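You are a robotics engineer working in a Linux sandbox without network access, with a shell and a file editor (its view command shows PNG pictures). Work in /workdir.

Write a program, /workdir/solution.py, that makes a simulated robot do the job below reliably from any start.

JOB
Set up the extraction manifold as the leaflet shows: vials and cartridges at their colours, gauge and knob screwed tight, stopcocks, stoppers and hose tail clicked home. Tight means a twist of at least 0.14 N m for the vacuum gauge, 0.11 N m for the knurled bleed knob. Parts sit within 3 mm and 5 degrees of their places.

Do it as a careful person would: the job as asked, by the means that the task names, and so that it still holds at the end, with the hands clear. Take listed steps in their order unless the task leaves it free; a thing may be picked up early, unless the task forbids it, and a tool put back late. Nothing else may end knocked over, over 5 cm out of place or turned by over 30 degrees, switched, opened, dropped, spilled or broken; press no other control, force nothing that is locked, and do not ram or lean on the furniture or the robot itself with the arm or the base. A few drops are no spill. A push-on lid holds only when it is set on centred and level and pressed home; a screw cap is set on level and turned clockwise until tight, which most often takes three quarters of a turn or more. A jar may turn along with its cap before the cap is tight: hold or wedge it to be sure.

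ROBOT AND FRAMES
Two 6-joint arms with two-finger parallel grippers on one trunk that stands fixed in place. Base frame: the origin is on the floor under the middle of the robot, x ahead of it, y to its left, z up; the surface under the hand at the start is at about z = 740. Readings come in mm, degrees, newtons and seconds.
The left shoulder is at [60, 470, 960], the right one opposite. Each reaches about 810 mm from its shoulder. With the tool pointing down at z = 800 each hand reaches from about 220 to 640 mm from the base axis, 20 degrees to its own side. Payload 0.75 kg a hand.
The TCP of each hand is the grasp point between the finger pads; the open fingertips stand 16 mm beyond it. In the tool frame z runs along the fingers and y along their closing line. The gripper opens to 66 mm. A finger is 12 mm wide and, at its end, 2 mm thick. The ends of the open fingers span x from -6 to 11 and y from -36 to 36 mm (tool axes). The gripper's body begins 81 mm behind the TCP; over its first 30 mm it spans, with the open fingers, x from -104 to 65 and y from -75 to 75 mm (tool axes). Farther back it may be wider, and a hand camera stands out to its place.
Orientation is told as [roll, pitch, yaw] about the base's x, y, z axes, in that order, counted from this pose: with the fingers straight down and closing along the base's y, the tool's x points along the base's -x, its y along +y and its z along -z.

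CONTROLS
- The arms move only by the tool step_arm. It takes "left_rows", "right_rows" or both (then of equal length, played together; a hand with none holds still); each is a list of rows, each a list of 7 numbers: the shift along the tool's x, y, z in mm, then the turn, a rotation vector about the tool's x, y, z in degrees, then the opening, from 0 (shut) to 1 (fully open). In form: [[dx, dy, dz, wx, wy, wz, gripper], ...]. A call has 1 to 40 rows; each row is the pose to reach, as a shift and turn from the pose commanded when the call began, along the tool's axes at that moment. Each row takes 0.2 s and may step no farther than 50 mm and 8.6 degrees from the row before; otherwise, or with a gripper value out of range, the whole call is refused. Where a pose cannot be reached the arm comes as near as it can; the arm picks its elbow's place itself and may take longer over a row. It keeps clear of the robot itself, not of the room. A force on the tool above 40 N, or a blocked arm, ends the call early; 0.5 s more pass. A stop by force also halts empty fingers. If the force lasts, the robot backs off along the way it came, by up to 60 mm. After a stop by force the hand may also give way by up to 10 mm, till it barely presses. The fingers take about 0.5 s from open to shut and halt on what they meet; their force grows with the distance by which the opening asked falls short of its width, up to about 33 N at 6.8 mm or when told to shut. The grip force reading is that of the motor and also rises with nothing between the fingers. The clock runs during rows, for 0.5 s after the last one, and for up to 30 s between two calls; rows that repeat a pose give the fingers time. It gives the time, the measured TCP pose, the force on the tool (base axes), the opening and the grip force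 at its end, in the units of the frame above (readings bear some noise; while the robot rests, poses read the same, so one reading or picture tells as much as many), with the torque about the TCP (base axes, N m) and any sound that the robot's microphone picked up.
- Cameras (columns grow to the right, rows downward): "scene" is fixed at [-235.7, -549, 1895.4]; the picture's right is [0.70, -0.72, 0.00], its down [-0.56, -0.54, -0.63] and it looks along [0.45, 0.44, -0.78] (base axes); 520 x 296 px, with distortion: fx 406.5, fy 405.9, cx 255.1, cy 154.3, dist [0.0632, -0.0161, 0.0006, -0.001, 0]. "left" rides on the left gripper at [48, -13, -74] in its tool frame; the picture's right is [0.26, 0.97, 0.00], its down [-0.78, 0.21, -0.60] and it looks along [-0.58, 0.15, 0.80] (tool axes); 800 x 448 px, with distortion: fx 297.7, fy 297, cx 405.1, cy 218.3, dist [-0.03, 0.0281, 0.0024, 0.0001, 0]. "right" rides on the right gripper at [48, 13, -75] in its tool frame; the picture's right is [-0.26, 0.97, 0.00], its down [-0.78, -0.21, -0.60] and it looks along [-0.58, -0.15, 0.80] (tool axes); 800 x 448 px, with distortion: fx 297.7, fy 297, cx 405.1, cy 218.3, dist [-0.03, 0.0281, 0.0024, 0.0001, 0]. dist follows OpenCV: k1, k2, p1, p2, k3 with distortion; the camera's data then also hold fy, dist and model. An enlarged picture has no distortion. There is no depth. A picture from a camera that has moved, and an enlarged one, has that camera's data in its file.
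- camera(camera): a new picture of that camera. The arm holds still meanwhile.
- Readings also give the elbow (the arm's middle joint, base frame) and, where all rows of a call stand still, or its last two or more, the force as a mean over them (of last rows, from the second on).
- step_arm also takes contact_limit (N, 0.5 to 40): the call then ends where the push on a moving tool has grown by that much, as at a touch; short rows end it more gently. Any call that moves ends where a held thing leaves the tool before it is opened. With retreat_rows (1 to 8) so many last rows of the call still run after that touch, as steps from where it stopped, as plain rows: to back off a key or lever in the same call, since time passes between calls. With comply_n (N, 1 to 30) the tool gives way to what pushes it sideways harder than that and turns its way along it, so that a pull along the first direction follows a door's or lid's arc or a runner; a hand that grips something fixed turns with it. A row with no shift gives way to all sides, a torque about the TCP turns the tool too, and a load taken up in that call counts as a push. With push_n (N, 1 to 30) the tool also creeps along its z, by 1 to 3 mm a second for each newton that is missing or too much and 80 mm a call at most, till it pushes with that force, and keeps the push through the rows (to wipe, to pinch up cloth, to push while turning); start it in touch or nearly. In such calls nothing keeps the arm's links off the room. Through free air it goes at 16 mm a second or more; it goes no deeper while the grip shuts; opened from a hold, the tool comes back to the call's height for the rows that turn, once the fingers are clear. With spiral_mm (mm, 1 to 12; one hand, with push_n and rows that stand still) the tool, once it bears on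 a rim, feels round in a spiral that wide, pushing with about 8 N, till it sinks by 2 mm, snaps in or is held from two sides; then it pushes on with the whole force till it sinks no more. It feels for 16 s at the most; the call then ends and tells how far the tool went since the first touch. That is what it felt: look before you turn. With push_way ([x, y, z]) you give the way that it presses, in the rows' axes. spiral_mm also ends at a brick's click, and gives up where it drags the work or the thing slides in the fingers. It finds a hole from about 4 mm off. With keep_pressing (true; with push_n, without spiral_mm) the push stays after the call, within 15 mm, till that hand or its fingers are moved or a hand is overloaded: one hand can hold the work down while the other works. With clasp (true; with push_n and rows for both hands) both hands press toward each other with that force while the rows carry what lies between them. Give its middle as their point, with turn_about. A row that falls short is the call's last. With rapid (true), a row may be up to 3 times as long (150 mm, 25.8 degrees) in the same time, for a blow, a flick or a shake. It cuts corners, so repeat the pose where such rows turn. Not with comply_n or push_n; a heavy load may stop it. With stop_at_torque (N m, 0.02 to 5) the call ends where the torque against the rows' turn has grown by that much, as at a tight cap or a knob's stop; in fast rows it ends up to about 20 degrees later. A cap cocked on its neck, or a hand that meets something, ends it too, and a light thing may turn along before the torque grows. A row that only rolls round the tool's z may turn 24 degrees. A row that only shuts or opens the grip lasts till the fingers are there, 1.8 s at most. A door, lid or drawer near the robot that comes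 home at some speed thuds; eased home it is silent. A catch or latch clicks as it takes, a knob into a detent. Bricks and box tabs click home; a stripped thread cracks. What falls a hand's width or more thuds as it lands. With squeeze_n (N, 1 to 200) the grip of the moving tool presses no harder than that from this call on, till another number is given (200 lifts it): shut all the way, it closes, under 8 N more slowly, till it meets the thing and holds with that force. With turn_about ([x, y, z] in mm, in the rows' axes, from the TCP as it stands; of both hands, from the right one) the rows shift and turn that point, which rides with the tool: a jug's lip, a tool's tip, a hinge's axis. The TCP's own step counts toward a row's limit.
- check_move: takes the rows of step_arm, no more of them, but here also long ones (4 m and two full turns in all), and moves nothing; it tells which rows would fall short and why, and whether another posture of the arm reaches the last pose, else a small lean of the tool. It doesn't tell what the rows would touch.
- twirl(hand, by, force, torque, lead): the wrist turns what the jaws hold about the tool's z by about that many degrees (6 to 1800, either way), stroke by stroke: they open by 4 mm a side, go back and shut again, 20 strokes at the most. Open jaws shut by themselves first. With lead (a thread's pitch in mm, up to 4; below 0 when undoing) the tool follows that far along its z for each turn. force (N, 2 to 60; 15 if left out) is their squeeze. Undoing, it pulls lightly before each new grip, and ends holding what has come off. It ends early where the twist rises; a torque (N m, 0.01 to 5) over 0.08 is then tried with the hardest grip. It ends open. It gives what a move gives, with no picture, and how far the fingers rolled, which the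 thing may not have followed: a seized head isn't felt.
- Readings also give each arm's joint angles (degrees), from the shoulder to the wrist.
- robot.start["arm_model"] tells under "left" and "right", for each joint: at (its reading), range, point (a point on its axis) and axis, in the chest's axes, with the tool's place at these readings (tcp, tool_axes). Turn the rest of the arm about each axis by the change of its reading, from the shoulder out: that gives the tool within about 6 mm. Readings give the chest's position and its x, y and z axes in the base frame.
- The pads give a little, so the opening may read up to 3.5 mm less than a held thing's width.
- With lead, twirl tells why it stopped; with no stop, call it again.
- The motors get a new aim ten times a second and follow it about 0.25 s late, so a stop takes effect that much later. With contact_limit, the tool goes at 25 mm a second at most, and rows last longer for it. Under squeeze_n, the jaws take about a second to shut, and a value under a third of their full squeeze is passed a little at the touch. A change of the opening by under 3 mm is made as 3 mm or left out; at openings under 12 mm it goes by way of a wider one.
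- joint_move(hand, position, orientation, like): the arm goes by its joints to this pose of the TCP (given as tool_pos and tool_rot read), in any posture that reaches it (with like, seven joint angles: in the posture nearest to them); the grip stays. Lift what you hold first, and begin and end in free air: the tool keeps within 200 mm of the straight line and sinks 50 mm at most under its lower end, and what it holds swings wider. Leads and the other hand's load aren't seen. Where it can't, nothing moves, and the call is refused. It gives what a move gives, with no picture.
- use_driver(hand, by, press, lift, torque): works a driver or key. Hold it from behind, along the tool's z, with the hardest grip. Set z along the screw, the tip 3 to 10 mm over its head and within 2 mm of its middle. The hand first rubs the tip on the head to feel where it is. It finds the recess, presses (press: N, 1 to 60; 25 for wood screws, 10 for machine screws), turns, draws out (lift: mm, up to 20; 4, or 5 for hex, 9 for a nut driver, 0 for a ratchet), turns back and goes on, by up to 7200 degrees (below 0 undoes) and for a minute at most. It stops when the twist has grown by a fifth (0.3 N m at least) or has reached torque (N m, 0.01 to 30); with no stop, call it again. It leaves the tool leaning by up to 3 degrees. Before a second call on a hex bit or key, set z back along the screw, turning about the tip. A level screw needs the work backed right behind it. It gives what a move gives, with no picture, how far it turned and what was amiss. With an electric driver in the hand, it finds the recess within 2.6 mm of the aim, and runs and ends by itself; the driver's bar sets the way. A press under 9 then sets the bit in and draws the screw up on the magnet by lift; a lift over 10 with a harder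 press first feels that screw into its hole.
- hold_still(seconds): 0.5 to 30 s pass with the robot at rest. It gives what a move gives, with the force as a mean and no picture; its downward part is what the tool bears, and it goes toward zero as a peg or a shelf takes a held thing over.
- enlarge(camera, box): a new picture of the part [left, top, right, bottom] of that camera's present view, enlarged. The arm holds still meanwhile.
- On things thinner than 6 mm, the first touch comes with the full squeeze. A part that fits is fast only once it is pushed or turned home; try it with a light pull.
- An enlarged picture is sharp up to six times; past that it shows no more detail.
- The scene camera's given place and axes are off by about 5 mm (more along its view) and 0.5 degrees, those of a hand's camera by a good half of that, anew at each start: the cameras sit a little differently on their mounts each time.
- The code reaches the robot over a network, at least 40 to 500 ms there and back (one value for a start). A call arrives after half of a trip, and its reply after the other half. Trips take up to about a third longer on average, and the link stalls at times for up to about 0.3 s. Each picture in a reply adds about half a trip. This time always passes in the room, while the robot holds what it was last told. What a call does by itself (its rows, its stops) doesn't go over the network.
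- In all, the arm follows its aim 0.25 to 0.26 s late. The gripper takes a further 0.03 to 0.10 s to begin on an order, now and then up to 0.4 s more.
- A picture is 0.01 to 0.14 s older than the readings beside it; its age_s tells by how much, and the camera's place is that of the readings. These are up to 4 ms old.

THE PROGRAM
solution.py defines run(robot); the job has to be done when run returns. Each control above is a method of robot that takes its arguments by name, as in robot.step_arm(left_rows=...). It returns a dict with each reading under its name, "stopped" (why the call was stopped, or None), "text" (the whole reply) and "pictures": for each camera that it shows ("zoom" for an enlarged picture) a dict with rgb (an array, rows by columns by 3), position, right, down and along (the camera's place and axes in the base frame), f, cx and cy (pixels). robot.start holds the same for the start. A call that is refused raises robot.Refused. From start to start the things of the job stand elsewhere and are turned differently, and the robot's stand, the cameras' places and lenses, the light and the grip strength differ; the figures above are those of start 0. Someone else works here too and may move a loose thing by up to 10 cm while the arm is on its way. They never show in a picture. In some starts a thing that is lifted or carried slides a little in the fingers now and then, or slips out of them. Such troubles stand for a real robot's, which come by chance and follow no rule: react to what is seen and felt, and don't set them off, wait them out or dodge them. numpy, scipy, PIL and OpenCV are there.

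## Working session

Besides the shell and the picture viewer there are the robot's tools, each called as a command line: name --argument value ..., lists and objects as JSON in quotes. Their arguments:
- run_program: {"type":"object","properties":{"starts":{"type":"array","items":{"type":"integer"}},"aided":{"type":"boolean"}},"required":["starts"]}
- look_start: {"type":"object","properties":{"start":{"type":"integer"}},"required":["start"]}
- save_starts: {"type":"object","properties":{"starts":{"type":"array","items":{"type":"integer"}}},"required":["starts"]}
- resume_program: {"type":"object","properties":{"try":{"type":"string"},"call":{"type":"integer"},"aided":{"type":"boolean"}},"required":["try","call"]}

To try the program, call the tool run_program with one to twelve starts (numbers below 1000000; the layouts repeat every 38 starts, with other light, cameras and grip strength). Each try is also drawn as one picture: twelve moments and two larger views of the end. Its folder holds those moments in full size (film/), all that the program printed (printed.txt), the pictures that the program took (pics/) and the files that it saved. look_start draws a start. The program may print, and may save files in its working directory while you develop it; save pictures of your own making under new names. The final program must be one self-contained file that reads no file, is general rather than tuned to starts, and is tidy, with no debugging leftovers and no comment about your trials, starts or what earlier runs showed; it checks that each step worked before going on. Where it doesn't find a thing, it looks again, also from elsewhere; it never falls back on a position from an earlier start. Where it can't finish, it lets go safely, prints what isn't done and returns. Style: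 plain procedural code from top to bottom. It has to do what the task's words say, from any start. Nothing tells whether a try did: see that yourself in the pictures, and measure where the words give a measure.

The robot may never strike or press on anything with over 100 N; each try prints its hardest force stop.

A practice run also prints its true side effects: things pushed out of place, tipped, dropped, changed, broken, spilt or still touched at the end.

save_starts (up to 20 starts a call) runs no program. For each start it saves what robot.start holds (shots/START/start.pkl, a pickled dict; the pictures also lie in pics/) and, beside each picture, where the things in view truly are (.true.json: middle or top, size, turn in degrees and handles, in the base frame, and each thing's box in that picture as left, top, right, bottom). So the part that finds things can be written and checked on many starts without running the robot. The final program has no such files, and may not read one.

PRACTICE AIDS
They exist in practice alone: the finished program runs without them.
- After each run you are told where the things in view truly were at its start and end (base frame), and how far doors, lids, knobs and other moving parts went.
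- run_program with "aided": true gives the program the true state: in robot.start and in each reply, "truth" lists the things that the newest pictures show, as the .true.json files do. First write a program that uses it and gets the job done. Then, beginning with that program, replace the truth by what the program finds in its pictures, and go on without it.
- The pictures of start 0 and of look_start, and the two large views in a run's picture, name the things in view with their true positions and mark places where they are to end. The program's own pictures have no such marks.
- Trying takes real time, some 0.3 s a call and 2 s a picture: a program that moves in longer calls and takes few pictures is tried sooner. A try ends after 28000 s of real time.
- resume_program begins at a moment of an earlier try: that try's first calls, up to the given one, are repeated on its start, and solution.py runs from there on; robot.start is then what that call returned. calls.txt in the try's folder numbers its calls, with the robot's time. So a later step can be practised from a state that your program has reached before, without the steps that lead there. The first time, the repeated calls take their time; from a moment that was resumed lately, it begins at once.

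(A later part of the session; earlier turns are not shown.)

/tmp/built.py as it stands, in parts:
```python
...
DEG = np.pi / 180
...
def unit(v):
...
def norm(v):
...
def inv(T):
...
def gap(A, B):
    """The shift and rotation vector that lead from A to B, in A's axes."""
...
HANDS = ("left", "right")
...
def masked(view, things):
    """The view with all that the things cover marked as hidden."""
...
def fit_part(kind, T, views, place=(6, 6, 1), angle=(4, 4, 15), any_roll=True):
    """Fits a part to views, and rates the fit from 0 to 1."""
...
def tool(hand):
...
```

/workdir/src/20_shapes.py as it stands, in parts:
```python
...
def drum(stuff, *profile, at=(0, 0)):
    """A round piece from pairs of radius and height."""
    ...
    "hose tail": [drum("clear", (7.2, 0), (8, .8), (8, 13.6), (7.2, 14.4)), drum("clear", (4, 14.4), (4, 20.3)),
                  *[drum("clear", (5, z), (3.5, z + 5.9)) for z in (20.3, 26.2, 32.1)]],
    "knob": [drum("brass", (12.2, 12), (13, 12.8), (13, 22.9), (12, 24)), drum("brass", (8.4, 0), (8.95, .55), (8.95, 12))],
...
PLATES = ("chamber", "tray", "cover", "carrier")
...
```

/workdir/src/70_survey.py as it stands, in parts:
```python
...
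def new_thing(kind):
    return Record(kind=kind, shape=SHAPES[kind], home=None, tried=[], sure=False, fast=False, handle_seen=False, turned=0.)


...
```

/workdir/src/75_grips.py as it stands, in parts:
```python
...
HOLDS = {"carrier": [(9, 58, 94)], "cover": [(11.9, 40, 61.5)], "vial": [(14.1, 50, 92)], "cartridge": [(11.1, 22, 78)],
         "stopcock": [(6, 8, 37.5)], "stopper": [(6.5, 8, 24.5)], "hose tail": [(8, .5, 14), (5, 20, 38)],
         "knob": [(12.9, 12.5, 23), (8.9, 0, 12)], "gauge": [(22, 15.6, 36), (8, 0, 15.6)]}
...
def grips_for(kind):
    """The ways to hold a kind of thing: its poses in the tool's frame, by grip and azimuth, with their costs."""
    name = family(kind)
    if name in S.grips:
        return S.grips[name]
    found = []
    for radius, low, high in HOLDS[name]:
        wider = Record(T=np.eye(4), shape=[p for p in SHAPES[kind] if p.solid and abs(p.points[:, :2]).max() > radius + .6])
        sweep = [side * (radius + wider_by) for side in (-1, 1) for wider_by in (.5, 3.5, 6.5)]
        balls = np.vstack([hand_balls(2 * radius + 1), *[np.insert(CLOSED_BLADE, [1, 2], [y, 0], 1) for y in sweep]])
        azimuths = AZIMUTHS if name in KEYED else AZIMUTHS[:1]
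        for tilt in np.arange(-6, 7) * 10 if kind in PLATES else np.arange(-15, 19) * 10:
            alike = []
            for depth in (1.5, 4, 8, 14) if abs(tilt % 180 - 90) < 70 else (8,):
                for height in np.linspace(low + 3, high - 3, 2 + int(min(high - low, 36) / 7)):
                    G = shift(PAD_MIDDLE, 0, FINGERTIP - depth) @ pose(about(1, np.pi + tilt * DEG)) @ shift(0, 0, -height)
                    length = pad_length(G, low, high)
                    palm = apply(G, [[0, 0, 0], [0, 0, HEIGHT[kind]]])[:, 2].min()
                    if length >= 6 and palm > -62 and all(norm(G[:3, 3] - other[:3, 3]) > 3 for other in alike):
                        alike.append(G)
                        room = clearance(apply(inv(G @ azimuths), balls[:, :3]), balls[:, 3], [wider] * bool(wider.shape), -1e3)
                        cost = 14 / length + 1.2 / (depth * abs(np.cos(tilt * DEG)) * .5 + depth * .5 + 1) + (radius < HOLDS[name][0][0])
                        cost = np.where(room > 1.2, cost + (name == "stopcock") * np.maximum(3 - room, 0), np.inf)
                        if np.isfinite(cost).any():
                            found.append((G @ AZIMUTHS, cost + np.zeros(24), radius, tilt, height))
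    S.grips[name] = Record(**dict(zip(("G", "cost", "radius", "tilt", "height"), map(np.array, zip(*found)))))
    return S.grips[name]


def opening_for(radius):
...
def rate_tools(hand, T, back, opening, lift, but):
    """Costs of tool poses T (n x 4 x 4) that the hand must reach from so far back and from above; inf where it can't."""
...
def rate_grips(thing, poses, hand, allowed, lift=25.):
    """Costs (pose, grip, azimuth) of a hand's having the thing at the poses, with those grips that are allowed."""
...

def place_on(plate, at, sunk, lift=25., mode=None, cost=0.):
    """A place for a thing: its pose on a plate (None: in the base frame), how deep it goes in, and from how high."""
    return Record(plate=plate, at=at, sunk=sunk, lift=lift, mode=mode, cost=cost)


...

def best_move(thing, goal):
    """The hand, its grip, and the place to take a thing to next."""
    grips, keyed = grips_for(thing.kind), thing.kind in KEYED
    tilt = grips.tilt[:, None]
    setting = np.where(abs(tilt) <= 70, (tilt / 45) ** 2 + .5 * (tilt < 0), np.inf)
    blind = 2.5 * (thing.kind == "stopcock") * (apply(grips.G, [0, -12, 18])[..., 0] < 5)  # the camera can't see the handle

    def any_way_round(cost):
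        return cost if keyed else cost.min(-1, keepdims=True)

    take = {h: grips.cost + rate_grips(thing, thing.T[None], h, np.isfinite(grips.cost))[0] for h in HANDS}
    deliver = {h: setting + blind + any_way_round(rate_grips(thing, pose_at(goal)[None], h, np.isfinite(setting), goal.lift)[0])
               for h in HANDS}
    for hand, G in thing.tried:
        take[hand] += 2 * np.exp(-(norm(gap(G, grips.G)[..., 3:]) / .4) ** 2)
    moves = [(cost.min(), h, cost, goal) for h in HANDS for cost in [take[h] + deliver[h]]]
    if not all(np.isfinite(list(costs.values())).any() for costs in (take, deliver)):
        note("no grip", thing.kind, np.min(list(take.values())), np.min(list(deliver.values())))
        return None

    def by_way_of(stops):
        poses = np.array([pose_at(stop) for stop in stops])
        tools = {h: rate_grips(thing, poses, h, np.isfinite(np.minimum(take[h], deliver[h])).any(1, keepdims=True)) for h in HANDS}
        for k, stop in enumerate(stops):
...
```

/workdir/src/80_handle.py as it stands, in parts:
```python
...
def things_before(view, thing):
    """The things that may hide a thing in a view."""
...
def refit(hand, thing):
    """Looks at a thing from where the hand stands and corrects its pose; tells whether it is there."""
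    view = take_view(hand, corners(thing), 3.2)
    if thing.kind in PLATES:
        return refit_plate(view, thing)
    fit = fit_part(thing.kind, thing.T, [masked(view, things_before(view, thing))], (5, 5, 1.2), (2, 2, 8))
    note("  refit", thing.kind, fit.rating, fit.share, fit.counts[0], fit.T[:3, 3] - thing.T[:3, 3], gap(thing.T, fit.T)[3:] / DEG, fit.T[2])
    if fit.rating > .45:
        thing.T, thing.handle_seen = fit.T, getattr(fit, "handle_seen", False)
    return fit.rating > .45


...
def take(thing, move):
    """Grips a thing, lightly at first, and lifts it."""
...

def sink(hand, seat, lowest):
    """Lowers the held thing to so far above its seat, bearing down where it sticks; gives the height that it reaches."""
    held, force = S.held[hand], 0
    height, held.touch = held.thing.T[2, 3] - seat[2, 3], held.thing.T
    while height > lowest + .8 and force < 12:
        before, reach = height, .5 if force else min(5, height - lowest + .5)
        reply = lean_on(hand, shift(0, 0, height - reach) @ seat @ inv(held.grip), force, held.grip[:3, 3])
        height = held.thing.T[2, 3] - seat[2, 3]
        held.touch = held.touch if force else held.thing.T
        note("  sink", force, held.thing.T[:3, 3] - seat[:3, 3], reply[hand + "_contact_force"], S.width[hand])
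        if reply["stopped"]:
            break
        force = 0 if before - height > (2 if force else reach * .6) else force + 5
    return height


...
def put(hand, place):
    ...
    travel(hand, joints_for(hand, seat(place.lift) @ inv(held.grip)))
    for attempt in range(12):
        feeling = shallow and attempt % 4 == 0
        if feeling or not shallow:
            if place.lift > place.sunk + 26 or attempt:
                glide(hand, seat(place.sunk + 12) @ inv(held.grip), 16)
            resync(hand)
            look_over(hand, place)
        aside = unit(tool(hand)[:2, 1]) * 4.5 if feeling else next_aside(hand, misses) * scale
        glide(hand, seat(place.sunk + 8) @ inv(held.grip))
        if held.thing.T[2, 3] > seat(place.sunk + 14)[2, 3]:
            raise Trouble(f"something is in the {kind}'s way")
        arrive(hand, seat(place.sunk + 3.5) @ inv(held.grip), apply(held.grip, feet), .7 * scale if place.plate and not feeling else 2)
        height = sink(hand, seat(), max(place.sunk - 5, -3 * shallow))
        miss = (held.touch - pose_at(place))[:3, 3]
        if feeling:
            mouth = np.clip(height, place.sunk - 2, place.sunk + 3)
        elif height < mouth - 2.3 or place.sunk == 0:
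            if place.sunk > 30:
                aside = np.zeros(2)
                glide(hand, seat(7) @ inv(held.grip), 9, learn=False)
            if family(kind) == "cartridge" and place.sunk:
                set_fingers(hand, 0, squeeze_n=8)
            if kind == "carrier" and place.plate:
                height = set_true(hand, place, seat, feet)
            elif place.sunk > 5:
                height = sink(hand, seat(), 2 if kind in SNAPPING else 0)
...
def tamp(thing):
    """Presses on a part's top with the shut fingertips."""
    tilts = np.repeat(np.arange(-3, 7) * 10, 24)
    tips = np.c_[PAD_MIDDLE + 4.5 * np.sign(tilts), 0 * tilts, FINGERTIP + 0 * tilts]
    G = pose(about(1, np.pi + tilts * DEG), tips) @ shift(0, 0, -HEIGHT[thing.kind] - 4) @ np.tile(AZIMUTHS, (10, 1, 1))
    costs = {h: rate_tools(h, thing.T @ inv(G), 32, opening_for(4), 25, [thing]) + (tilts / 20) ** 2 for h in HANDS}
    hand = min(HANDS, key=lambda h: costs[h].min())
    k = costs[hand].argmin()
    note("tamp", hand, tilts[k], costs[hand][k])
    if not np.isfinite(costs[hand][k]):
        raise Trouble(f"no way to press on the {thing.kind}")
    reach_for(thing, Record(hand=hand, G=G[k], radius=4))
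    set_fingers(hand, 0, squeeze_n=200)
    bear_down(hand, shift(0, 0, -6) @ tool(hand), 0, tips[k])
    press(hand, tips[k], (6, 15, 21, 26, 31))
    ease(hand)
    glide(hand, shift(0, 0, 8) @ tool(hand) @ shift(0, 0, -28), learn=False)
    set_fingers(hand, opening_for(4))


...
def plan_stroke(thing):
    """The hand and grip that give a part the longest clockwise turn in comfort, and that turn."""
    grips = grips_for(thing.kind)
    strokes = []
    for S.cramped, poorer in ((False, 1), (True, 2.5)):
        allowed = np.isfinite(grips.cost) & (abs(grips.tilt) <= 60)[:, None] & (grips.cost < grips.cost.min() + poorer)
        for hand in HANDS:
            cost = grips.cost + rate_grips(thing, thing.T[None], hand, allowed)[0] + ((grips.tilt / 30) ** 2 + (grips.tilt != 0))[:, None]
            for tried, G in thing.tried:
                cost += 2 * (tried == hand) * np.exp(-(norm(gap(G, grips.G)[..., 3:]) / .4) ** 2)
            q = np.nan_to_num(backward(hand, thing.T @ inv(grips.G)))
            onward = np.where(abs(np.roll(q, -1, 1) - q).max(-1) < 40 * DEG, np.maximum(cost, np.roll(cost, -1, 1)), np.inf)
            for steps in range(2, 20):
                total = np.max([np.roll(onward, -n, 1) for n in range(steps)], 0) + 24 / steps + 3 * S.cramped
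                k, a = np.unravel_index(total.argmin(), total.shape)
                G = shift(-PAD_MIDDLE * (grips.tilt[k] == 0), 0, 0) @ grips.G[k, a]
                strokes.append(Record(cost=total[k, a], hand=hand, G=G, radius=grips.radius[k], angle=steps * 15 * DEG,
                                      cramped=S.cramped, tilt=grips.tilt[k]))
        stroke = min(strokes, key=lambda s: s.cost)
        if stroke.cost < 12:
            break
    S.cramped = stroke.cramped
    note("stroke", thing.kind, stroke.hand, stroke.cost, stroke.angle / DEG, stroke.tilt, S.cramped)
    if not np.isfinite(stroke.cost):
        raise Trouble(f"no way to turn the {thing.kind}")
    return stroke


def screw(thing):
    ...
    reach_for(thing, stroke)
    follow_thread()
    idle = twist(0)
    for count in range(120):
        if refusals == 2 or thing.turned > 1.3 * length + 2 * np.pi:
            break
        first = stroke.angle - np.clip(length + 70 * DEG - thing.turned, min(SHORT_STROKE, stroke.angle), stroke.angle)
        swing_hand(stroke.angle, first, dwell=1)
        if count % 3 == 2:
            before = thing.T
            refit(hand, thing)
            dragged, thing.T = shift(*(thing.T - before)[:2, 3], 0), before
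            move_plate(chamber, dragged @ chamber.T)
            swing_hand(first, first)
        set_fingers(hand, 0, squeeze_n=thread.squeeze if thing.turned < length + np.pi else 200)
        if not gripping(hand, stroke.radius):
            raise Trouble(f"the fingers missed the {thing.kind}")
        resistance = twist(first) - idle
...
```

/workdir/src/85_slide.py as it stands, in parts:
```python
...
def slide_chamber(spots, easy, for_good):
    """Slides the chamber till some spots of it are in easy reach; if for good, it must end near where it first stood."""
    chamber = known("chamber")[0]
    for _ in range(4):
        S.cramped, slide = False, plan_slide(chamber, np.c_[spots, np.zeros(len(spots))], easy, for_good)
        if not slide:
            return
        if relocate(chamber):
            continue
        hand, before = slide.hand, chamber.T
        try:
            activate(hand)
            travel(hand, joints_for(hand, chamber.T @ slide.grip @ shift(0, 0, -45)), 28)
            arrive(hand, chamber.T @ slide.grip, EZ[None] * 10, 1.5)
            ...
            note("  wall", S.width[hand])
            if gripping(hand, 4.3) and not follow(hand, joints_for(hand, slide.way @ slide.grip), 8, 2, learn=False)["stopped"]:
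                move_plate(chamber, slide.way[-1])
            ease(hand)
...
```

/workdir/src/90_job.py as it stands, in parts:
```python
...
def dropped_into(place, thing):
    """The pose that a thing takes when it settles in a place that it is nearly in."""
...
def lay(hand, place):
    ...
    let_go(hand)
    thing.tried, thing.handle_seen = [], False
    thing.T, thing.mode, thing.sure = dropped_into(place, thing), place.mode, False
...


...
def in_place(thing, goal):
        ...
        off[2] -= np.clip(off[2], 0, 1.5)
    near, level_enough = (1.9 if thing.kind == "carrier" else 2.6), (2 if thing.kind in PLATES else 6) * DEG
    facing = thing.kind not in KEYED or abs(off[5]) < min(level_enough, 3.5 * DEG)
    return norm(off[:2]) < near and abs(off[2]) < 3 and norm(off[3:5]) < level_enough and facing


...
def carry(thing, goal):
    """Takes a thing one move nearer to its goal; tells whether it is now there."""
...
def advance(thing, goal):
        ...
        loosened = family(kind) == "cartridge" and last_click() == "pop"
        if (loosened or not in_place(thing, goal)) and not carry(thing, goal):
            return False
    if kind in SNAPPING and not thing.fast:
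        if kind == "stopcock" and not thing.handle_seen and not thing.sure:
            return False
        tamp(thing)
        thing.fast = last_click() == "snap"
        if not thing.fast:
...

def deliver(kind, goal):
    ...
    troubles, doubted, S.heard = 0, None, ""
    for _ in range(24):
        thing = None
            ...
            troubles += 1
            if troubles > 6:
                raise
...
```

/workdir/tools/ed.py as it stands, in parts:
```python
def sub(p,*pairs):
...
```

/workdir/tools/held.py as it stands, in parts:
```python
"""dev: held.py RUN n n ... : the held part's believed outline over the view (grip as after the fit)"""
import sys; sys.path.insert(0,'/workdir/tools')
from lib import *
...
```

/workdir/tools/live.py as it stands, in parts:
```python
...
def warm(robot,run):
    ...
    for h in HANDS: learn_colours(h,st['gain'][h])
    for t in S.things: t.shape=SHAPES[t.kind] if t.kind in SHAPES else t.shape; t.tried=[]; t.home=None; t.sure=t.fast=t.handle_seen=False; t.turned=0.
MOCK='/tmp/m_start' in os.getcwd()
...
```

View /workdir/v/m.png

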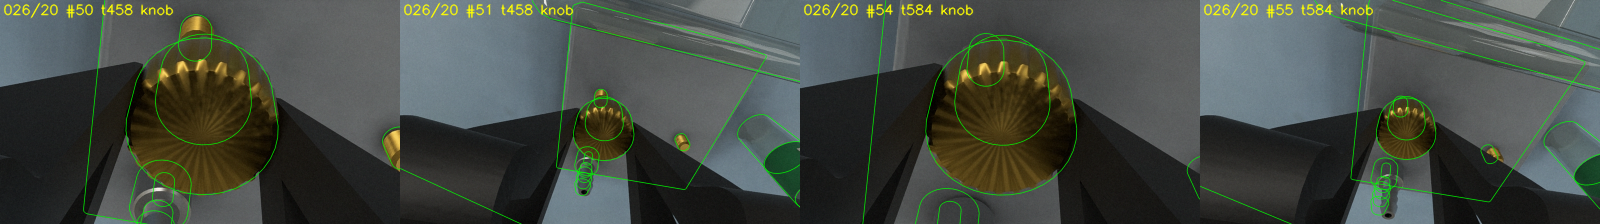

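```bash
cd /workdir; sed -n '/^def with_handle/,/^def part_probes/p' src/50_find.py | head -70; sed -n '/^def seek_part/,$p' src/50_find.py
```

```text
def with_handle(fitter, views, cameras, kind, T):
    """The fit that a fitter gives from the pose T; for a stopcock, begun anew if the handle shows elsewhere."""
    fit = fitter(T)
    if kind == "stopcock":
        roll, shown = find_handle(views, cameras, fit.T)
        if abs(roll) > 11 * DEG:
            fit = fitter(T @ pose(about(2, roll + gap(T, fit.T)[5])))
            roll, shown = find_handle(views, cameras, fit.T)
        fit.handle_seen = shown > .25 and abs(roll) < 11 * DEG
        note("  handle", roll / DEG, shown, np.sqrt(np.linalg.inv(fit.firmness + np.diag([1, 1, 1, 1e3, 1e3, 1]))[5, 5]) / DEG)
    return fit


def fit_part(kind, T, views, place=(6, 6, 1), angle=(4, 4, 15), any_roll=True):
    """Fits a part to views, and rates the fit from 0 to 1."""
    cameras = [camera_of(v) for v in views]
    middle = EZ * HEIGHT[kind] / 2
    scale = max(v.f / norm(apply(T, middle) - C[:3, 3]) for v, C in zip(views, cameras))
    first = np.clip(np.max(place) * scale, 4, 40)
    reaches = np.geomspace(first, 2, 2 + int(np.log2(first / 2)))

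    def fitter(start):
        return fit_shape(views, cameras, SHAPES[kind], start, spread(start, place, angle, middle), reaches, .5)

    fit = with_handle(fitter, views, cameras, kind, T) if any_roll else fitter(T)
    colours = np.mean([agreement(v, inv(C) @ fit.T, SHAPES[kind]) for v, C in zip(views, cameras)])
    fit.rating = fit.share * np.clip(.4 + colours, 0, 1)
    return fit


def supports(region, everywhere):
    """The levels that a part may rest on in a region: height, whether it has holes, its extent, and a test of spots."""
    plates = [t for t in S.things if t.kind in PLATES or t.kind == "leaflet"]
    tops = {"tray": TRAY_TOP, **({"cover": COVER_TOP, "chamber": BLOCK_TOP} if everywhere else {})}
    levels = [(TABLE, False, region, lambda spots: ~np.any([within(t, spots, 0) for t in plates], 0))]
    for t in plates:
        low, high = bounds(t)
        extent = np.array([np.maximum(low[:2] - 4, region[0]), np.minimum(high[:2] + 4, region[1])])
        if t.kind in tops and (extent[1] > extent[0] + 4).all():
            levels.append((t.T[2, 3] + tops[t.kind], t.kind == "tray", extent, lambda spots, t=t: within(t, spots, 2)))
    return levels


def seek_part(kind, views, region, but=(), everywhere=False, tries=5, maps=None):
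    """Fits of a part to the views, best first, at places that no other known part takes."""
    others = [t for t in S.things if t.kind in RESTS and not any(t is b for b in but)]
    guesses, maps = [], {} if maps is None else maps
    for height, holed, extent, over in supports(region, everywhere):
        spots = np.indices(np.ceil((extent[1] - extent[0]) / 2).astype(int)).T * 2 + extent[0]
        allowed = over(spots) & ~np.any([np.zeros(spots.shape[:2], bool), *[within(t, spots, 3) for t in others]], 0)
        for mode in RESTS[kind]:
            if holed or not mode.sunk:
                yaws = [0] if mode.round else np.arange(24) * 15 * DEG
                for x, y, yaw, score in vote(views, part_probes(kind, mode, height), extent, 2, yaws, PART_COUNTS[kind] + 2, 20, allowed, maps):
                    guesses.append((score, mode, height, x, y, yaw))
    places, fits = [], []
    for score, mode, height, x, y, yaw in sorted(guesses, key=lambda g: -g[0]):
        first = next((p for p in places if np.hypot(p[0] - x, p[1] - y) < 20), None)
        if first is None and len(places) < tries:
            first = x, y, score
            places.append(first)
        if first is None or score < max(.45, first[2] - .3):
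            continue
        start = level(x, y, height, yaw) @ mode.T
        shown = views_of(apply(start, [0, 0, HEIGHT[kind] / 2]), views, 3, but, start[:3, 2] * (HEIGHT[kind] > 50))
        for half_turn in (0,) if mode.round or family(kind) not in ("hose tail", "stopper", "knob") else (0, np.pi):
            if shown:
                start = level(x, y, height, yaw + half_turn) @ mode.T
                fit = fit_part(kind, start, shown, any_roll=False)
                fit.rating *= np.exp(-(angle_between(fit.T[2, :3], start[2, :3]) / .4) ** 2)
def seek_part(kind, views, region, but=(), everywhere=False, tries=5, maps=None):
    """Fits of a part to the views, best first, at places that no other known part takes."""
    others = [t for t in S.things if t.kind in RESTS and not any(t is b for b in but)]
    guesses, maps = [], {} if maps is None else maps
    for height, holed, extent, over in supports(region, everywhere):
        spots = np.indices(np.ceil((extent[1] - extent[0]) / 2).astype(int)).T * 2 + extent[0]
        allowed = over(spots) & ~np.any([np.zeros(spots.shape[:2], bool), *[within(t, spots, 3) for t in others]], 0)
        for mode in RESTS[kind]:
            if holed or not mode.sunk:
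                yaws = [0] if mode.round else np.arange(24) * 15 * DEG
                for x, y, yaw, score in vote(views, part_probes(kind, mode, height), extent, 2, yaws, PART_COUNTS[kind] + 2, 20, allowed, maps):
                    guesses.append((score, mode, height, x, y, yaw))
    places, fits = [], []
    for score, mode, height, x, y, yaw in sorted(guesses, key=lambda g: -g[0]):
        first = next((p for p in places if np.hypot(p[0] - x, p[1] - y) < 20), None)
        if first is None and len(places) < tries:
            first = x, y, score
            places.append(first)
        if first is None or score < max(.45, first[2] - .3):
            continue
        start = level(x, y, height, yaw) @ mode.T
        shown = views_of(apply(start, [0, 0, HEIGHT[kind] / 2]), views, 3, but, start[:3, 2] * (HEIGHT[kind] > 50))
        for half_turn in (0,) if mode.round or family(kind) not in ("hose tail", "stopper", "knob") else (0, np.pi):
            if shown:
                start = level(x, y, height, yaw + half_turn) @ mode.T
                fit = fit_part(kind, start, shown, any_roll=False)
                fit.rating *= np.exp(-(angle_between(fit.T[2, :3], start[2, :3]) / .4) ** 2)
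                fit.rating *= .85 if mode.name == "inverted" else 1
                fit.mode, fit.height, fit.views = mode, height, shown
                fits.append(fit)
    return sorted(fits, key=lambda f: -f.rating)
```

```bash
cd /workdir; cat > /tmp/e6.py <<'EOF'
import sys; sys.path.insert(0,'/workdir/tools')
from ed import *
sub('src/20_shapes.py',('''for z in (20.3, 26.2, 32.1)]],''','''for z in (20.3, 26.2, 32.1)], drum("hole", (1.95, 38.01))],'''))
sub('src/75_grips.py',('''+ (radius < HOLDS[name][0][0])
''','''
                        cost += (radius < HOLDS[name][0][0]) * (5 if name == "hose tail" else 1)
'''),('depth * .5 + 1) \n','depth * .5 + 1)\n'))
sub('src/85_slide.py',('slide.way @ slide.grip), 8, 2,','slide.way @ slide.grip), 5, 2,'))
sub('src/80_handle.py',
('''    fit = fit_part(thing.kind, thing.T, [masked(view, things_before(view, thing))], (5, 5, 1.2), (2, 2, 8))
''','''    for doubt in (5, 12):
        fit = fit_part(thing.kind, thing.T, [masked(view, things_before(view, thing))], (doubt, doubt, 1.2), (2, 2, 8))
        if fit.rating > .45:
            break
'''),
('def sink(hand, seat, lowest):','def sink(hand, seat, lowest, hardest=10):'),('and force < 12:','and force <= hardest:'),
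('unit(tool(hand)[:2, 1]) * 4.5 if feeling','unit(tool(hand)[:2, 1]) * 6.5 if feeling'),
('.7 * scale if place.plate and not feeling else 2)','(1.1 if feeling else .7 * scale) if place.plate else 2)'),
('''max(place.sunk - 5, -3 * shallow))''','''max(place.sunk - 5, -3 * shallow), 0 if feeling else 10)'''),
('''        if feeling:
            mouth = np.clip(height, place.sunk - 2, place.sunk + 3)
        elif height < mouth - 2.3 or place.sunk == 0:
''','''        if shallow:
            mouth = np.clip(height, place.sunk - 3 if feeling else mouth, place.sunk + 4)
        if height < mouth - (1.9 if shallow else 2.3) or place.sunk == 0:
'''),
('''        if count % 3 == 2:
''','''        if count % 3 == 2 or thing.turned > length:
'''),
('''    costs = {h: rate_tools(h, thing.T @ inv(G), 32, opening_for(4), 25, [thing]) + (tilts / 20) ** 2 for h in HANDS}
    hand = min(HANDS, key=lambda h: costs[h].min())
    k = costs[hand].argmin()
''','''    costs = {h: rate_tools(h, thing.T @ inv(G), 32, opening_for(4), 25, [thing]) + (tilts / 20) ** 2 + staleness(thing, h, G)
             for h in HANDS}
    hand = min(HANDS, key=lambda h: costs[h].min())
    k = costs[hand].argmin()
    thing.tried.append((hand, G[k]))
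'''),
('''            for tried, G in thing.tried:
                cost += 2 * (tried == hand) * np.exp(-(norm(gap(G, grips.G)[..., 3:]) / .4) ** 2)
''','''            cost += staleness(thing, hand, grips.G)
'''),
)
sub('src/75_grips.py',('''    for hand, G in thing.tried:
        take[hand] += 2 * np.exp(-(norm(gap(G, grips.G)[..., 3:]) / .4) ** 2)
''',''),
('''    take = {h: grips.cost + rate_grips(thing, thing.T[None], h, np.isfinite(grips.cost))[0] for h in HANDS}
''','''    take = {h: grips.cost + rate_grips(thing, thing.T[None], h, np.isfinite(grips.cost))[0] + staleness(thing, h, grips.G) for h in HANDS}
'''),
('''def place_on(''','''def staleness(thing, hand, G):
    """A cost for grips that are like those which have been tried in vain."""
    return sum(2 * np.exp(-(norm(gap(grip, G)[..., 3:]) / .4) ** 2) for tried, grip in thing.tried if tried == hand)


def place_on('''))
s=open('/workdir/src/75_grips.py').read(); i=s.index('def best_move')
import re
t=s[i:]; t=re.sub(r'\btake\b(?=[\[, .])(?<!"take)','taking',t); t=re.sub(r'\bdeliver\b','placing',t); t=re.sub(r'\brest\b','onward',t); t=t.replace('place to taking a','place to take a')
open('/workdir/src/75_grips.py','w').write(s[:i]+t)
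sub('src/90_job.py',
('''    near, level_enough = (1.9 if thing.kind == "carrier" else 2.6), (2 if thing.kind in PLATES else 6) * DEG
''','''    if thing.kind == "hose tail":  # it can stand no nearer than 11 mm beside its stud
        return norm(off[:2]) < 8 and abs(off[2]) < 3 and norm(off[3:5]) < 14 * DEG
    near, level_enough = (1.9 if thing.kind == "carrier" else 2.6), (2 if thing.kind in PLATES else 6) * DEG
'''),
('''        if (loosened or not in_place(thing, goal)) and not carry(thing, goal):
            return False
''','''        if (loosened or thing.tamped == 2 or not in_place(thing, goal)) and not carry(thing, goal):
            return False
'''),
('''        tamp(thing)
        thing.fast =''','''        thing.T, thing.tamped = dropped_into(goal, thing), thing.tamped + 1
        tamp(thing)
        thing.fast ='''),
('thing.tried, thing.handle_seen = [], False','thing.tried, thing.handle_seen, thing.tamped = [], False, 0'),
('for _ in range(24):','for _ in range(40):'),('troubles > 6','troubles > 9'))
sub('src/70_survey.py',('handle_seen=False, turned=0.)','handle_seen=False, turned=0., tamped=0)'))
sub('tools/live.py',('t.turned=0.','t.turned=0.; t.tamped=0'))
EOF
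python /tmp/e6.py; sed -n '/^def best_move/,$p' src/75_grips.py | grep -n 'taking\|onward' | cut -c1-150; cat tools/held.py; python tools/build.py /tmp/built.py
```

```text
11:    taking = {h: grips.cost + rate_grips(thing, thing.T[None], h, np.isfinite(grips.cost))[0] + staleness(thing, h, grips.G) for h in HANDS}
14:    moves = [(cost.min(), h, cost, goal) for h in HANDS for cost in [taking[h] + placing[h]]]
15:    if not all(np.isfinite(list(costs.values())).any() for costs in (taking, placing)):
16:        note("no grip", thing.kind, np.min(list(taking.values())), np.min(list(placing.values())))
21:        tools = {h: rate_grips(thing, poses, h, np.isfinite(np.minimum(taking[h], placing[h])).any(1, keepdims=True)) for h in HANDS}
25:                onward = min(30 + norm(poses[k, :2, 3] - pose_at(goal)[:2, 3]) / 50, *[(grips.cost + placing[h] + there[h]).min() for h in HANDS])
27:                    cost = taking[h] + any_way_round(there[h]) + (setting if stop.plate else 0)
28:                    yield cost.min() + stop.cost + onward + 1, h, cost, Record(**{**vars(stop), "at": stop.at @ AZIMUTHS[a]})
38:    note("plan", thing.kind, hand, "tilt", grips.tilt[k], "height", grips.height[k], "grip", grips.cost[k, a], "take", taking[hand][k, a], "total",
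"""dev: held.py RUN n n ... : the held part's believed outline over the view (grip as after the fit)"""
import sys; sys.path.insert(0,'/workdir/tools')
from lib import *
ims=[]; labels=[]
for a in sys.argv[1:]:
    if 'start' in a: run=a; D,V=restore(a,[]); continue
    n=int(a); v=V[n]; kind,grip=V[n+1].held or v.held; im=cv2.imread(f'/workdir/runs/{run}/views/{n}.png')[...,::-1].copy()
    K=2; im=cv2.resize(im,None,fx=K,fy=K,interpolation=cv2.INTER_CUBIC); v.rgb=np.zeros((448,800,3),np.uint8)
    T=inv(mount(v.hand))@grip
    for _,_,uv in paint(v,T,SHAPES[kind])[1]: cv2.polylines(im,[np.rint(((uv.clip(-1e4,1e4)+.5)*K-.5)*16).astype(np.int32)],True,(0,255,0),1,cv2.LINE_AA,4)
    ims.append(crop(v,T,SHAPES[kind],im,K,40)); labels.append(f'{run[:3]}/{run[9:]} #{n}')
c=min(4,len(ims)); sheet(ims,c,1600//c,800 if len(ims)<=4 else 500,labels=labels)
unused top: []
unread fields: {'info'}
/tmp/built.py 2588 lines; longest 187
```

```bash
cd /workdir && ls && wc -l src/* && cat solution.py && cat tools/build.py
```

```text
cal1.pkl
notes.txt
pics
runs
shots
solution.py
src
start0
tools
v
    15 src/00_head.py
   162 src/10_maths.py
   158 src/20_shapes.py
   226 src/30_views.py
   103 src/40_calib.py
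   233 src/50_find.py
   187 src/60_move.py
   173 src/65_room.py
   246 src/70_survey.py
   161 src/72_parts.py
   189 src/75_grips.py
   408 src/80_handle.py
    78 src/85_slide.py
   281 src/90_job.py
  2620 total
import sys; sys.path.insert(0,'/workdir/tools')
from live import *
@guarded
def run(robot):
    LIMIT[0]=1100
    if 1: warm(robot,"W")
    else: begin(robot); survey(); save_warm()
    steps=seats()
    slide_chamber(list(STUDS.values()), [EASY_REACH[kind] for kind in STUDS], False)
    for step in steps[:2]:
        for kind,g in far_first(step): deliver(kind,g)
    slide_chamber(list(PORTS.values()), EASY_REACH["port"], True)
    clear_hands()
"""dev: src/*.py -> one tidy file; usage build.py [out]"""
import ast, glob, sys, builtins, re
src=''.join(open(f).read() for f in sorted(glob.glob('/workdir/src/[0-9]*.py')))
def strip(src):
    lines=src.split('\n'); tree=ast.parse(src); drop=set()
    for n in ast.walk(tree):
        if isinstance(n,ast.Expr) and isinstance(n.value,ast.Call) and getattr(n.value.func,'id','') in('note','probe'): drop|=set(range(n.lineno-1,n.end_lineno))
    drop|={k for k,l in enumerate(lines) if l.rstrip().endswith('#dev') or l.strip().startswith('S.tag =')}
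    return '\n'.join(l for k,l in enumerate(lines) if k not in drop)
src=strip(src); tree=ast.parse(src); lines=src.split('\n')
for f in [n for n in ast.walk(tree) if isinstance(n,ast.FunctionDef)]:
    loads={n.id for n in ast.walk(f) if isinstance(n,ast.Name) and isinstance(n.ctx,ast.Load)}
    for n in ast.walk(f):
        if isinstance(n,ast.Assign) and len(n.targets)==1 and getattr(n.targets[0],'id','')=='reply' and 'reply' not in loads:
            lines[n.lineno-1]=lines[n.lineno-1].replace('reply = ','',1)
src='\n'.join(lines); tree=ast.parse(src)
top={n.name for n in tree.body if isinstance(n,(ast.FunctionDef,ast.ClassDef))}
for n in tree.body:
    if isinstance(n,ast.Assign): top|={m.id for t in n.targets for m in ast.walk(t) if isinstance(m,ast.Name)}
    if isinstance(n,(ast.Import,ast.ImportFrom)): top|={(a.asname or a.name) for a in n.names}
used={n.id for n in ast.walk(tree) if isinstance(n,ast.Name) and isinstance(n.ctx,ast.Load)}
print('unused top:',sorted(top-used-{'run'}))
for f in tree.body:
    loads={n.id for n in ast.walk(f) if isinstance(n,ast.Name) and isinstance(n.ctx,ast.Load)}
    stores={n.id for n in ast.walk(f) if isinstance(n,ast.Name) and not isinstance(n.ctx,ast.Load)}|{n.arg for n in ast.walk(f) if isinstance(n,ast.arg)}|{n.name for n in ast.walk(f) if isinstance(n,(ast.FunctionDef,ast.ExceptHandler)) and n is not f}
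    if loads-stores-top-set(dir(builtins)): print('UNDEFINED',getattr(f,'name',f.lineno),loads-stores-top-set(dir(builtins)))
    if isinstance(f,ast.FunctionDef):
        if stores-loads-{'_',None}: print('unused local',f.name,stores-loads-{'_',None})
        if stores&top: print('shadows',f.name,stores&top)
attrs={n.attr for n in ast.walk(tree) if isinstance(n,ast.Attribute) and isinstance(n.ctx,ast.Load)}|{n.args[1].value for n in ast.walk(tree) if isinstance(n,ast.Call) and getattr(n.func,'id','') in('getattr','hasattr') and isinstance(n.args[1],ast.Constant)}
made={n.attr for n in ast.walk(tree) if isinstance(n,ast.Attribute) and not isinstance(n.ctx,ast.Load)}|{k.arg for n in ast.walk(tree) if isinstance(n,ast.Call) and getattr(n.func,'id','')=='Record' for k in n.keywords}
print('unread fields:',made-attrs-{None})
out=sys.argv[1] if len(sys.argv)>1 else '/workdir/solution.py'
open(out,'w').write(src); print(out,len(src.split('\n')),'lines; longest',max(map(len,src.split('\n'))))
```

```bash
cd /workdir && cat src/90_job.py
```

```text
# ------------------------------------------------------------------ when things go otherwise

def seek_nearby(view, plate):
    """Seeks a plate round its last place and makes sure of it in a closer view; tells whether it was found."""
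    on_chamber = plate.kind in SEAT_HEIGHTS and within(known("chamber")[0], plate.T[:2, 3], 40)
    for height in [TABLE + SEAT_HEIGHTS[plate.kind], TABLE] if on_chamber else [TABLE]:
        fit = seek_plate(plate.kind, view, plate.T[:2, 3] + [[-150], [150]], height)
        if fit:
            T = level(*fit.T[:2, 3], height, yaw_of(fit.T))
            for closer in close_views(apply(T @ inv(plate.T), middle_of(plate)), 1, 1.3, S.things, (220, 280)):
                fit = fit_plate(closer, plate, T, 10)
                if fit.there:
                    move_plate(plate, fit.T)
                    plate.stay = Record(height=height)
                    return True
    return False


def relocate(plate):
    """Finds a plate anew near where it was; tells whether it has moved."""
    before = plate.T
    for attempt in range(6):
        point = middle_of(plate) + np.r_[S.random.normal(0, 15 * attempt, 2), 0]
        for view in close_views(point, 1, 1, S.things, (250 + 25 * attempt, 330 + 25 * attempt), 15):
            if refit_plate(view, plate) or refit_plate(view, plate, 16) or seek_nearby(view, plate):
                return norm(gap(before, plate.T) * [1, 1, 1, 100, 100, 100]) > 4
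    raise Trouble(f"the {plate.kind} is nowhere to be seen")


def plate_under(thing):
    under = [t for t in S.things if t.kind in PLATES and t.T[2, 3] < thing.T[2, 3] - 2 and within(t, thing.T[:2, 3], 0)]
    return max(under, key=lambda t: t.T[2, 3], default=None)


def look_again(thing, with_plate):
    """Looks closely where a thing should be, and seeks it if it isn't there; if asked, at the plate under it first."""
    plate = plate_under(thing)
    if plate and with_plate:
        relocate(plate)
    if thing.kind in PLATES:
        relocate(thing)
        return
    fit = inspect(thing.kind, middle_of(thing), True, thing)
    if not fit and plate and not with_plate and relocate(plate):
        fit = inspect(thing.kind, middle_of(thing), True, thing)
    if fit:
        take_fit(thing, fit)
        thing.sure = True
    else:
        S.things = [t for t in S.things if t is not thing]
        search(middle_of(thing))


def dropped_into(place, thing):
    """The pose that a thing takes when it settles in a place that it is nearly in."""
    seat = pose_at(place)
    return pose(swing(thing.T[:3, 2], seat[:3, 2]) @ thing.T[:3, :3], seat[:3, 3])


def lay(hand, place):
    """Lets go of the held thing, which has been put in its place."""
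    thing = S.held[hand].thing
    let_go(hand)
    thing.tried, thing.handle_seen, thing.tamped = [], False, 0
    thing.T, thing.mode, thing.sure = dropped_into(place, thing), place.mode, False
    if thing.kind in PLATES:
        thing.T, thing.stay = pose_at(place), Record(height=TABLE + SEAT_HEIGHTS[thing.kind] * bool(place.plate))


def any_stance(hand, place):
    """Places over the same spot for the held thing as it sits in a hand that points downward."""
    held, floor = S.held[hand], TABLE + TRAY_TOP * within(known("tray")[0], pose_at(place)[:2, 3], 0)
    for tilt in (0, 25, -25):
        R = pose(about(2, S.random.uniform(-1.5, 1.5)) @ about(1, tilt * DEG) @ TOOL_DOWN)
        lowest = apply(R @ held.grip, np.vstack([p.points for p in held.thing.shape]))[:, 2].min()
        fall = max(0, lowest + 2 - apply(R, hand_balls(FULL_OPENING)[:, :3])[:, 2].min())
        middle = apply(R @ held.grip, EZ * HEIGHT[held.thing.kind] / 2)
        yield place_on(None, shift(*pose_at(place)[:2, 3] - middle[:2], floor + fall - lowest) @ R @ held.grip, 0, cost=15 + fall)


def set_aside(hand):
    """Puts the held thing down wherever the hand can."""
    thing = S.held[hand].thing
    if thing.kind in PLATES:
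        places = [place_on(None, thing.origin, 0)]
    else:
        spots = free_spots(thing, 40)
        places = free_holes(thing) + spots + [place for spot in spots[::4] for place in any_stance(hand, spot)]
    place = min(places, key=lambda p: rate_turns(hand, p)[1].min() + p.cost)
    put(hand, place)
    lay(hand, place)


def withdraw(hand):
    """Backs a hand out of whatever it may be touching."""
    ease(hand)
    held = S.held[hand]
    if held and not gripping(hand, held.radius):
        S.held[hand], S.load[hand] = None, 0.
        if norm((held.thing.T - pose_at(held.place))[:3, 3]) < 15:
            held.thing.T = dropped_into(held.place, held.thing)
    if not S.held[hand] and S.opening[hand] == 0:
        set_fingers(hand, min(FULL_OPENING, S.width[hand] + 14))
    ways = np.array([shift(0, 0, 20) @ tool(hand), tool(hand) @ shift(0, 0, -30)][:1 if S.held[hand] else 2])
    q = joints_for(hand, ways)
    q = q[leeway(q) > -3 * DEG]
    if len(q) and room_at(hand, S.q[hand][None])[0] < 15:
        follow(hand, q[room_at(hand, q).argmax()][None], 7, learn=False)
    resync(hand)


# ------------------------------------------------------------------ the job

SEAT_HEIGHTS = {"carrier": 8., "cover": 91.}
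CARRIER_FLOOR = 4.


def seats():
    """For each step of the leaflet, the kinds of things that it takes and their places."""
    chamber, carrier, cover = (known(kind)[0] for kind in ("chamber", "carrier", "cover"))
    return [[("hose tail", place_on(chamber, shift(*STUDS["hose tail"], BLOCK_TOP), 9.6))],
            [(kind, place_on(chamber, shift(*STUDS[kind], BLOCK_TOP + thread.turns * thread.pitch), 10.9 - thread.turns * thread.pitch, 22))
             for kind, thread in THREADS.items()],
            [("carrier", place_on(chamber, shift(0, 0, SEAT_HEIGHTS["carrier"]), RIM - SEAT_HEIGHTS["carrier"], 128))],
            [(colour + " vial", place_on(carrier, shift(*at, CARRIER_FLOOR), CARRIER_TOP - CARRIER_FLOOR, 122)) for colour, at in PORTS.items()],
            [("cover", place_on(chamber, shift(0, 0, SEAT_HEIGHTS["cover"]), RIM - SEAT_HEIGHTS["cover"], 44))],
            [("stopper", place_on(cover, shift(*at, PORT_TOP - 8), 8)) for at in SPARE_PORTS],
            [("stopcock", place_on(cover, shift(*at, PORT_TOP - 8), 8)) for at in PORTS.values()],
            [(colour + " cartridge", place_on(cover, shift(*at, PORT_TOP + 20), 10)) for colour, at in PORTS.items()]]


def in_place(thing, goal):
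    off = gap(pose_at(goal), thing.T)
    note("  off", thing.kind, off * [1, 1, 1, 57, 57, 57])
    if thing.turned > 90 * DEG:
        return norm(off[:2]) < 9 and thing.T[2, 2] > .9
    if thing.kind in THREADS:
        off[2] -= np.clip(off[2], goal.sunk - 10.9, 0)
    if thing.kind in SNAPPING:
        off[2] -= np.clip(off[2], 0, 1.5)
    if thing.kind == "hose tail":  # it can stand no nearer than 11 mm beside its stud
        return norm(off[:2]) < 8 and abs(off[2]) < 3 and norm(off[3:5]) < 14 * DEG
    near, level_enough = (1.9 if thing.kind == "carrier" else 2.6), (2 if thing.kind in PLATES else 6) * DEG
    facing = thing.kind not in KEYED or abs(off[5]) < min(level_enough, 3.5 * DEG)
    return norm(off[:2]) < near and abs(off[2]) < 3 and norm(off[3:5]) < level_enough and facing


def next_thing(kind, goal):
    """The thing of this kind to go on with: one that is already at the goal or on its way, else the handiest."""
    if not any(not t.home for t in known(kind)):
        search()
    loose = [t for t in known(kind) if not t.home]
    if not loose:
        raise Trouble(f"no {kind} is to be found")
    return min(loose, key=lambda t: (norm(t.T[:3, 3] - pose_at(goal)[:3, 3]) > 15, len(t.tried), -t.T[2, 2] // .5))


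def carry(thing, goal):
    """Takes a thing one move nearer to its goal; tells whether it is now there."""
    kind, move = thing.kind, plan(thing, goal)
    hand, final = move.hand, move.place is goal
    if kind in PLATES:
        if thing.stay.height == TABLE:
            thing.origin = thing.T
        activate(hand)
        travel(hand, joints_for(hand, shift(0, 0, goal.lift) @ pose_at(goal) @ inv(move.G)))
        if not refit(hand, goal.plate):
            relocate(goal.plate)
    take(thing, move)
    put(hand, move.place)
    if final and (kind in SNAPPING and (kind != "stopcock" or thing.handle_seen) or last_click() == "pop"):
        set_fingers(hand, 0, squeeze_n=200)
        press(hand, S.held[hand].grip[:3, 3], (14, 19, 23, 27))
    lay(hand, move.place)
    thing.fast = final and kind in SNAPPING and last_click() == "snap"
    if not refit(hand, thing) and not thing.fast:
        raise Trouble(f"the {kind} has not stayed where it was put")
    if final and (kind == "carrier" or not in_place(thing, goal)):
        seen = thing.T
        refit_plate(take_view(hand, corners(goal.plate), 1), goal.plate)
        thing.T = seen
        if not in_place(thing, goal) and not thing.fast:
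            raise Trouble(f"the {kind} does not sit in its place")
    return final


def advance(thing, goal):
    """Does the next thing that a part or plate needs; tells whether it is now in its place and fast."""
    kind = thing.kind
    if not thing.fast:
        if kind in RESTS and not thing.sure and (kind == "stopcock" and not thing.handle_seen or thing.T[2, 2] < .9):
            look_again(thing, False)
            return False
        loosened = family(kind) == "cartridge" and last_click() == "pop"
        if (loosened or thing.tamped == 2 or not in_place(thing, goal)) and not carry(thing, goal):
            return False
    if kind in SNAPPING and not thing.fast:
        if kind == "stopcock" and not thing.handle_seen and not thing.sure:
            return False
        thing.T, thing.tamped = dropped_into(goal, thing), thing.tamped + 1
        tamp(thing)
        thing.fast = last_click() == "snap"
        if not thing.fast:
            raise Trouble(f"the {kind} has not clicked home")
    if family(kind) == "cartridge" and last_click() == "pop":
        raise Trouble(f"the stopcock under the {kind} has come loose")
    if kind in THREADS:
        screw(thing)
        relocate(goal.plate)
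    return True


def deliver(kind, goal):
    """Gets a thing of this kind into its place, by as many moves and new attempts as it takes."""
    troubles, doubted, S.heard = 0, None, ""
    for _ in range(40):
        thing = None
        try:
            for hand in HANDS:
                if S.held[hand]:
                    set_aside(hand)
            if doubted:
                doubted, lost = None, doubted
                look_again(lost, True)
            thing = next_thing(kind, goal)
            S.tag = kind
            if advance(thing, goal):
                thing.home = goal
                note("DONE", kind)
                return
        except Trouble:
            note("!!", sys.exc_info()[1])
            troubles += 1
            if troubles > 9:
                raise
            doubted = thing or doubted
            for hand in HANDS:
                if not parked(hand):
                    withdraw(hand)
    raise Trouble(f"the {kind} could not be brought to its place")


def far_first(step):
    return sorted(step, key=lambda seat: -min(norm(pose_at(seat[1])[:3, 3] - SHOULDER[hand]) for hand in HANDS))


def clear_hands():
    for hand in HANDS:
        for action in (withdraw, set_aside, let_go, park):
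            try:
                if S.held[hand] or action in (withdraw, park):
                    action(hand)
            except Trouble as trouble:
                print(trouble)


def do_steps(undone):
    """Takes the leaflet's steps in their order, and strikes off what is done."""
    steps = seats()
    undone[:] = [kind for step in steps for kind, _ in step]
    slide_chamber(list(STUDS.values()), [EASY_REACH[kind] for kind in STUDS], False)
    for step in steps:
        if step[0][0] == "carrier":
            slide_chamber(list(PORTS.values()), EASY_REACH["port"], True)
        for kind, goal in far_first(step):
            deliver(kind, goal)
            undone.remove(kind)


def run(robot):
    undone = ["all steps"]
    try:
        begin(robot)
        survey()
        do_steps(undone)
        print("The manifold is set up.")
    except Trouble as trouble:
        print(f"Stopped: {trouble}. Not done: {', '.join(undone)}.")
    clear_hands()
```

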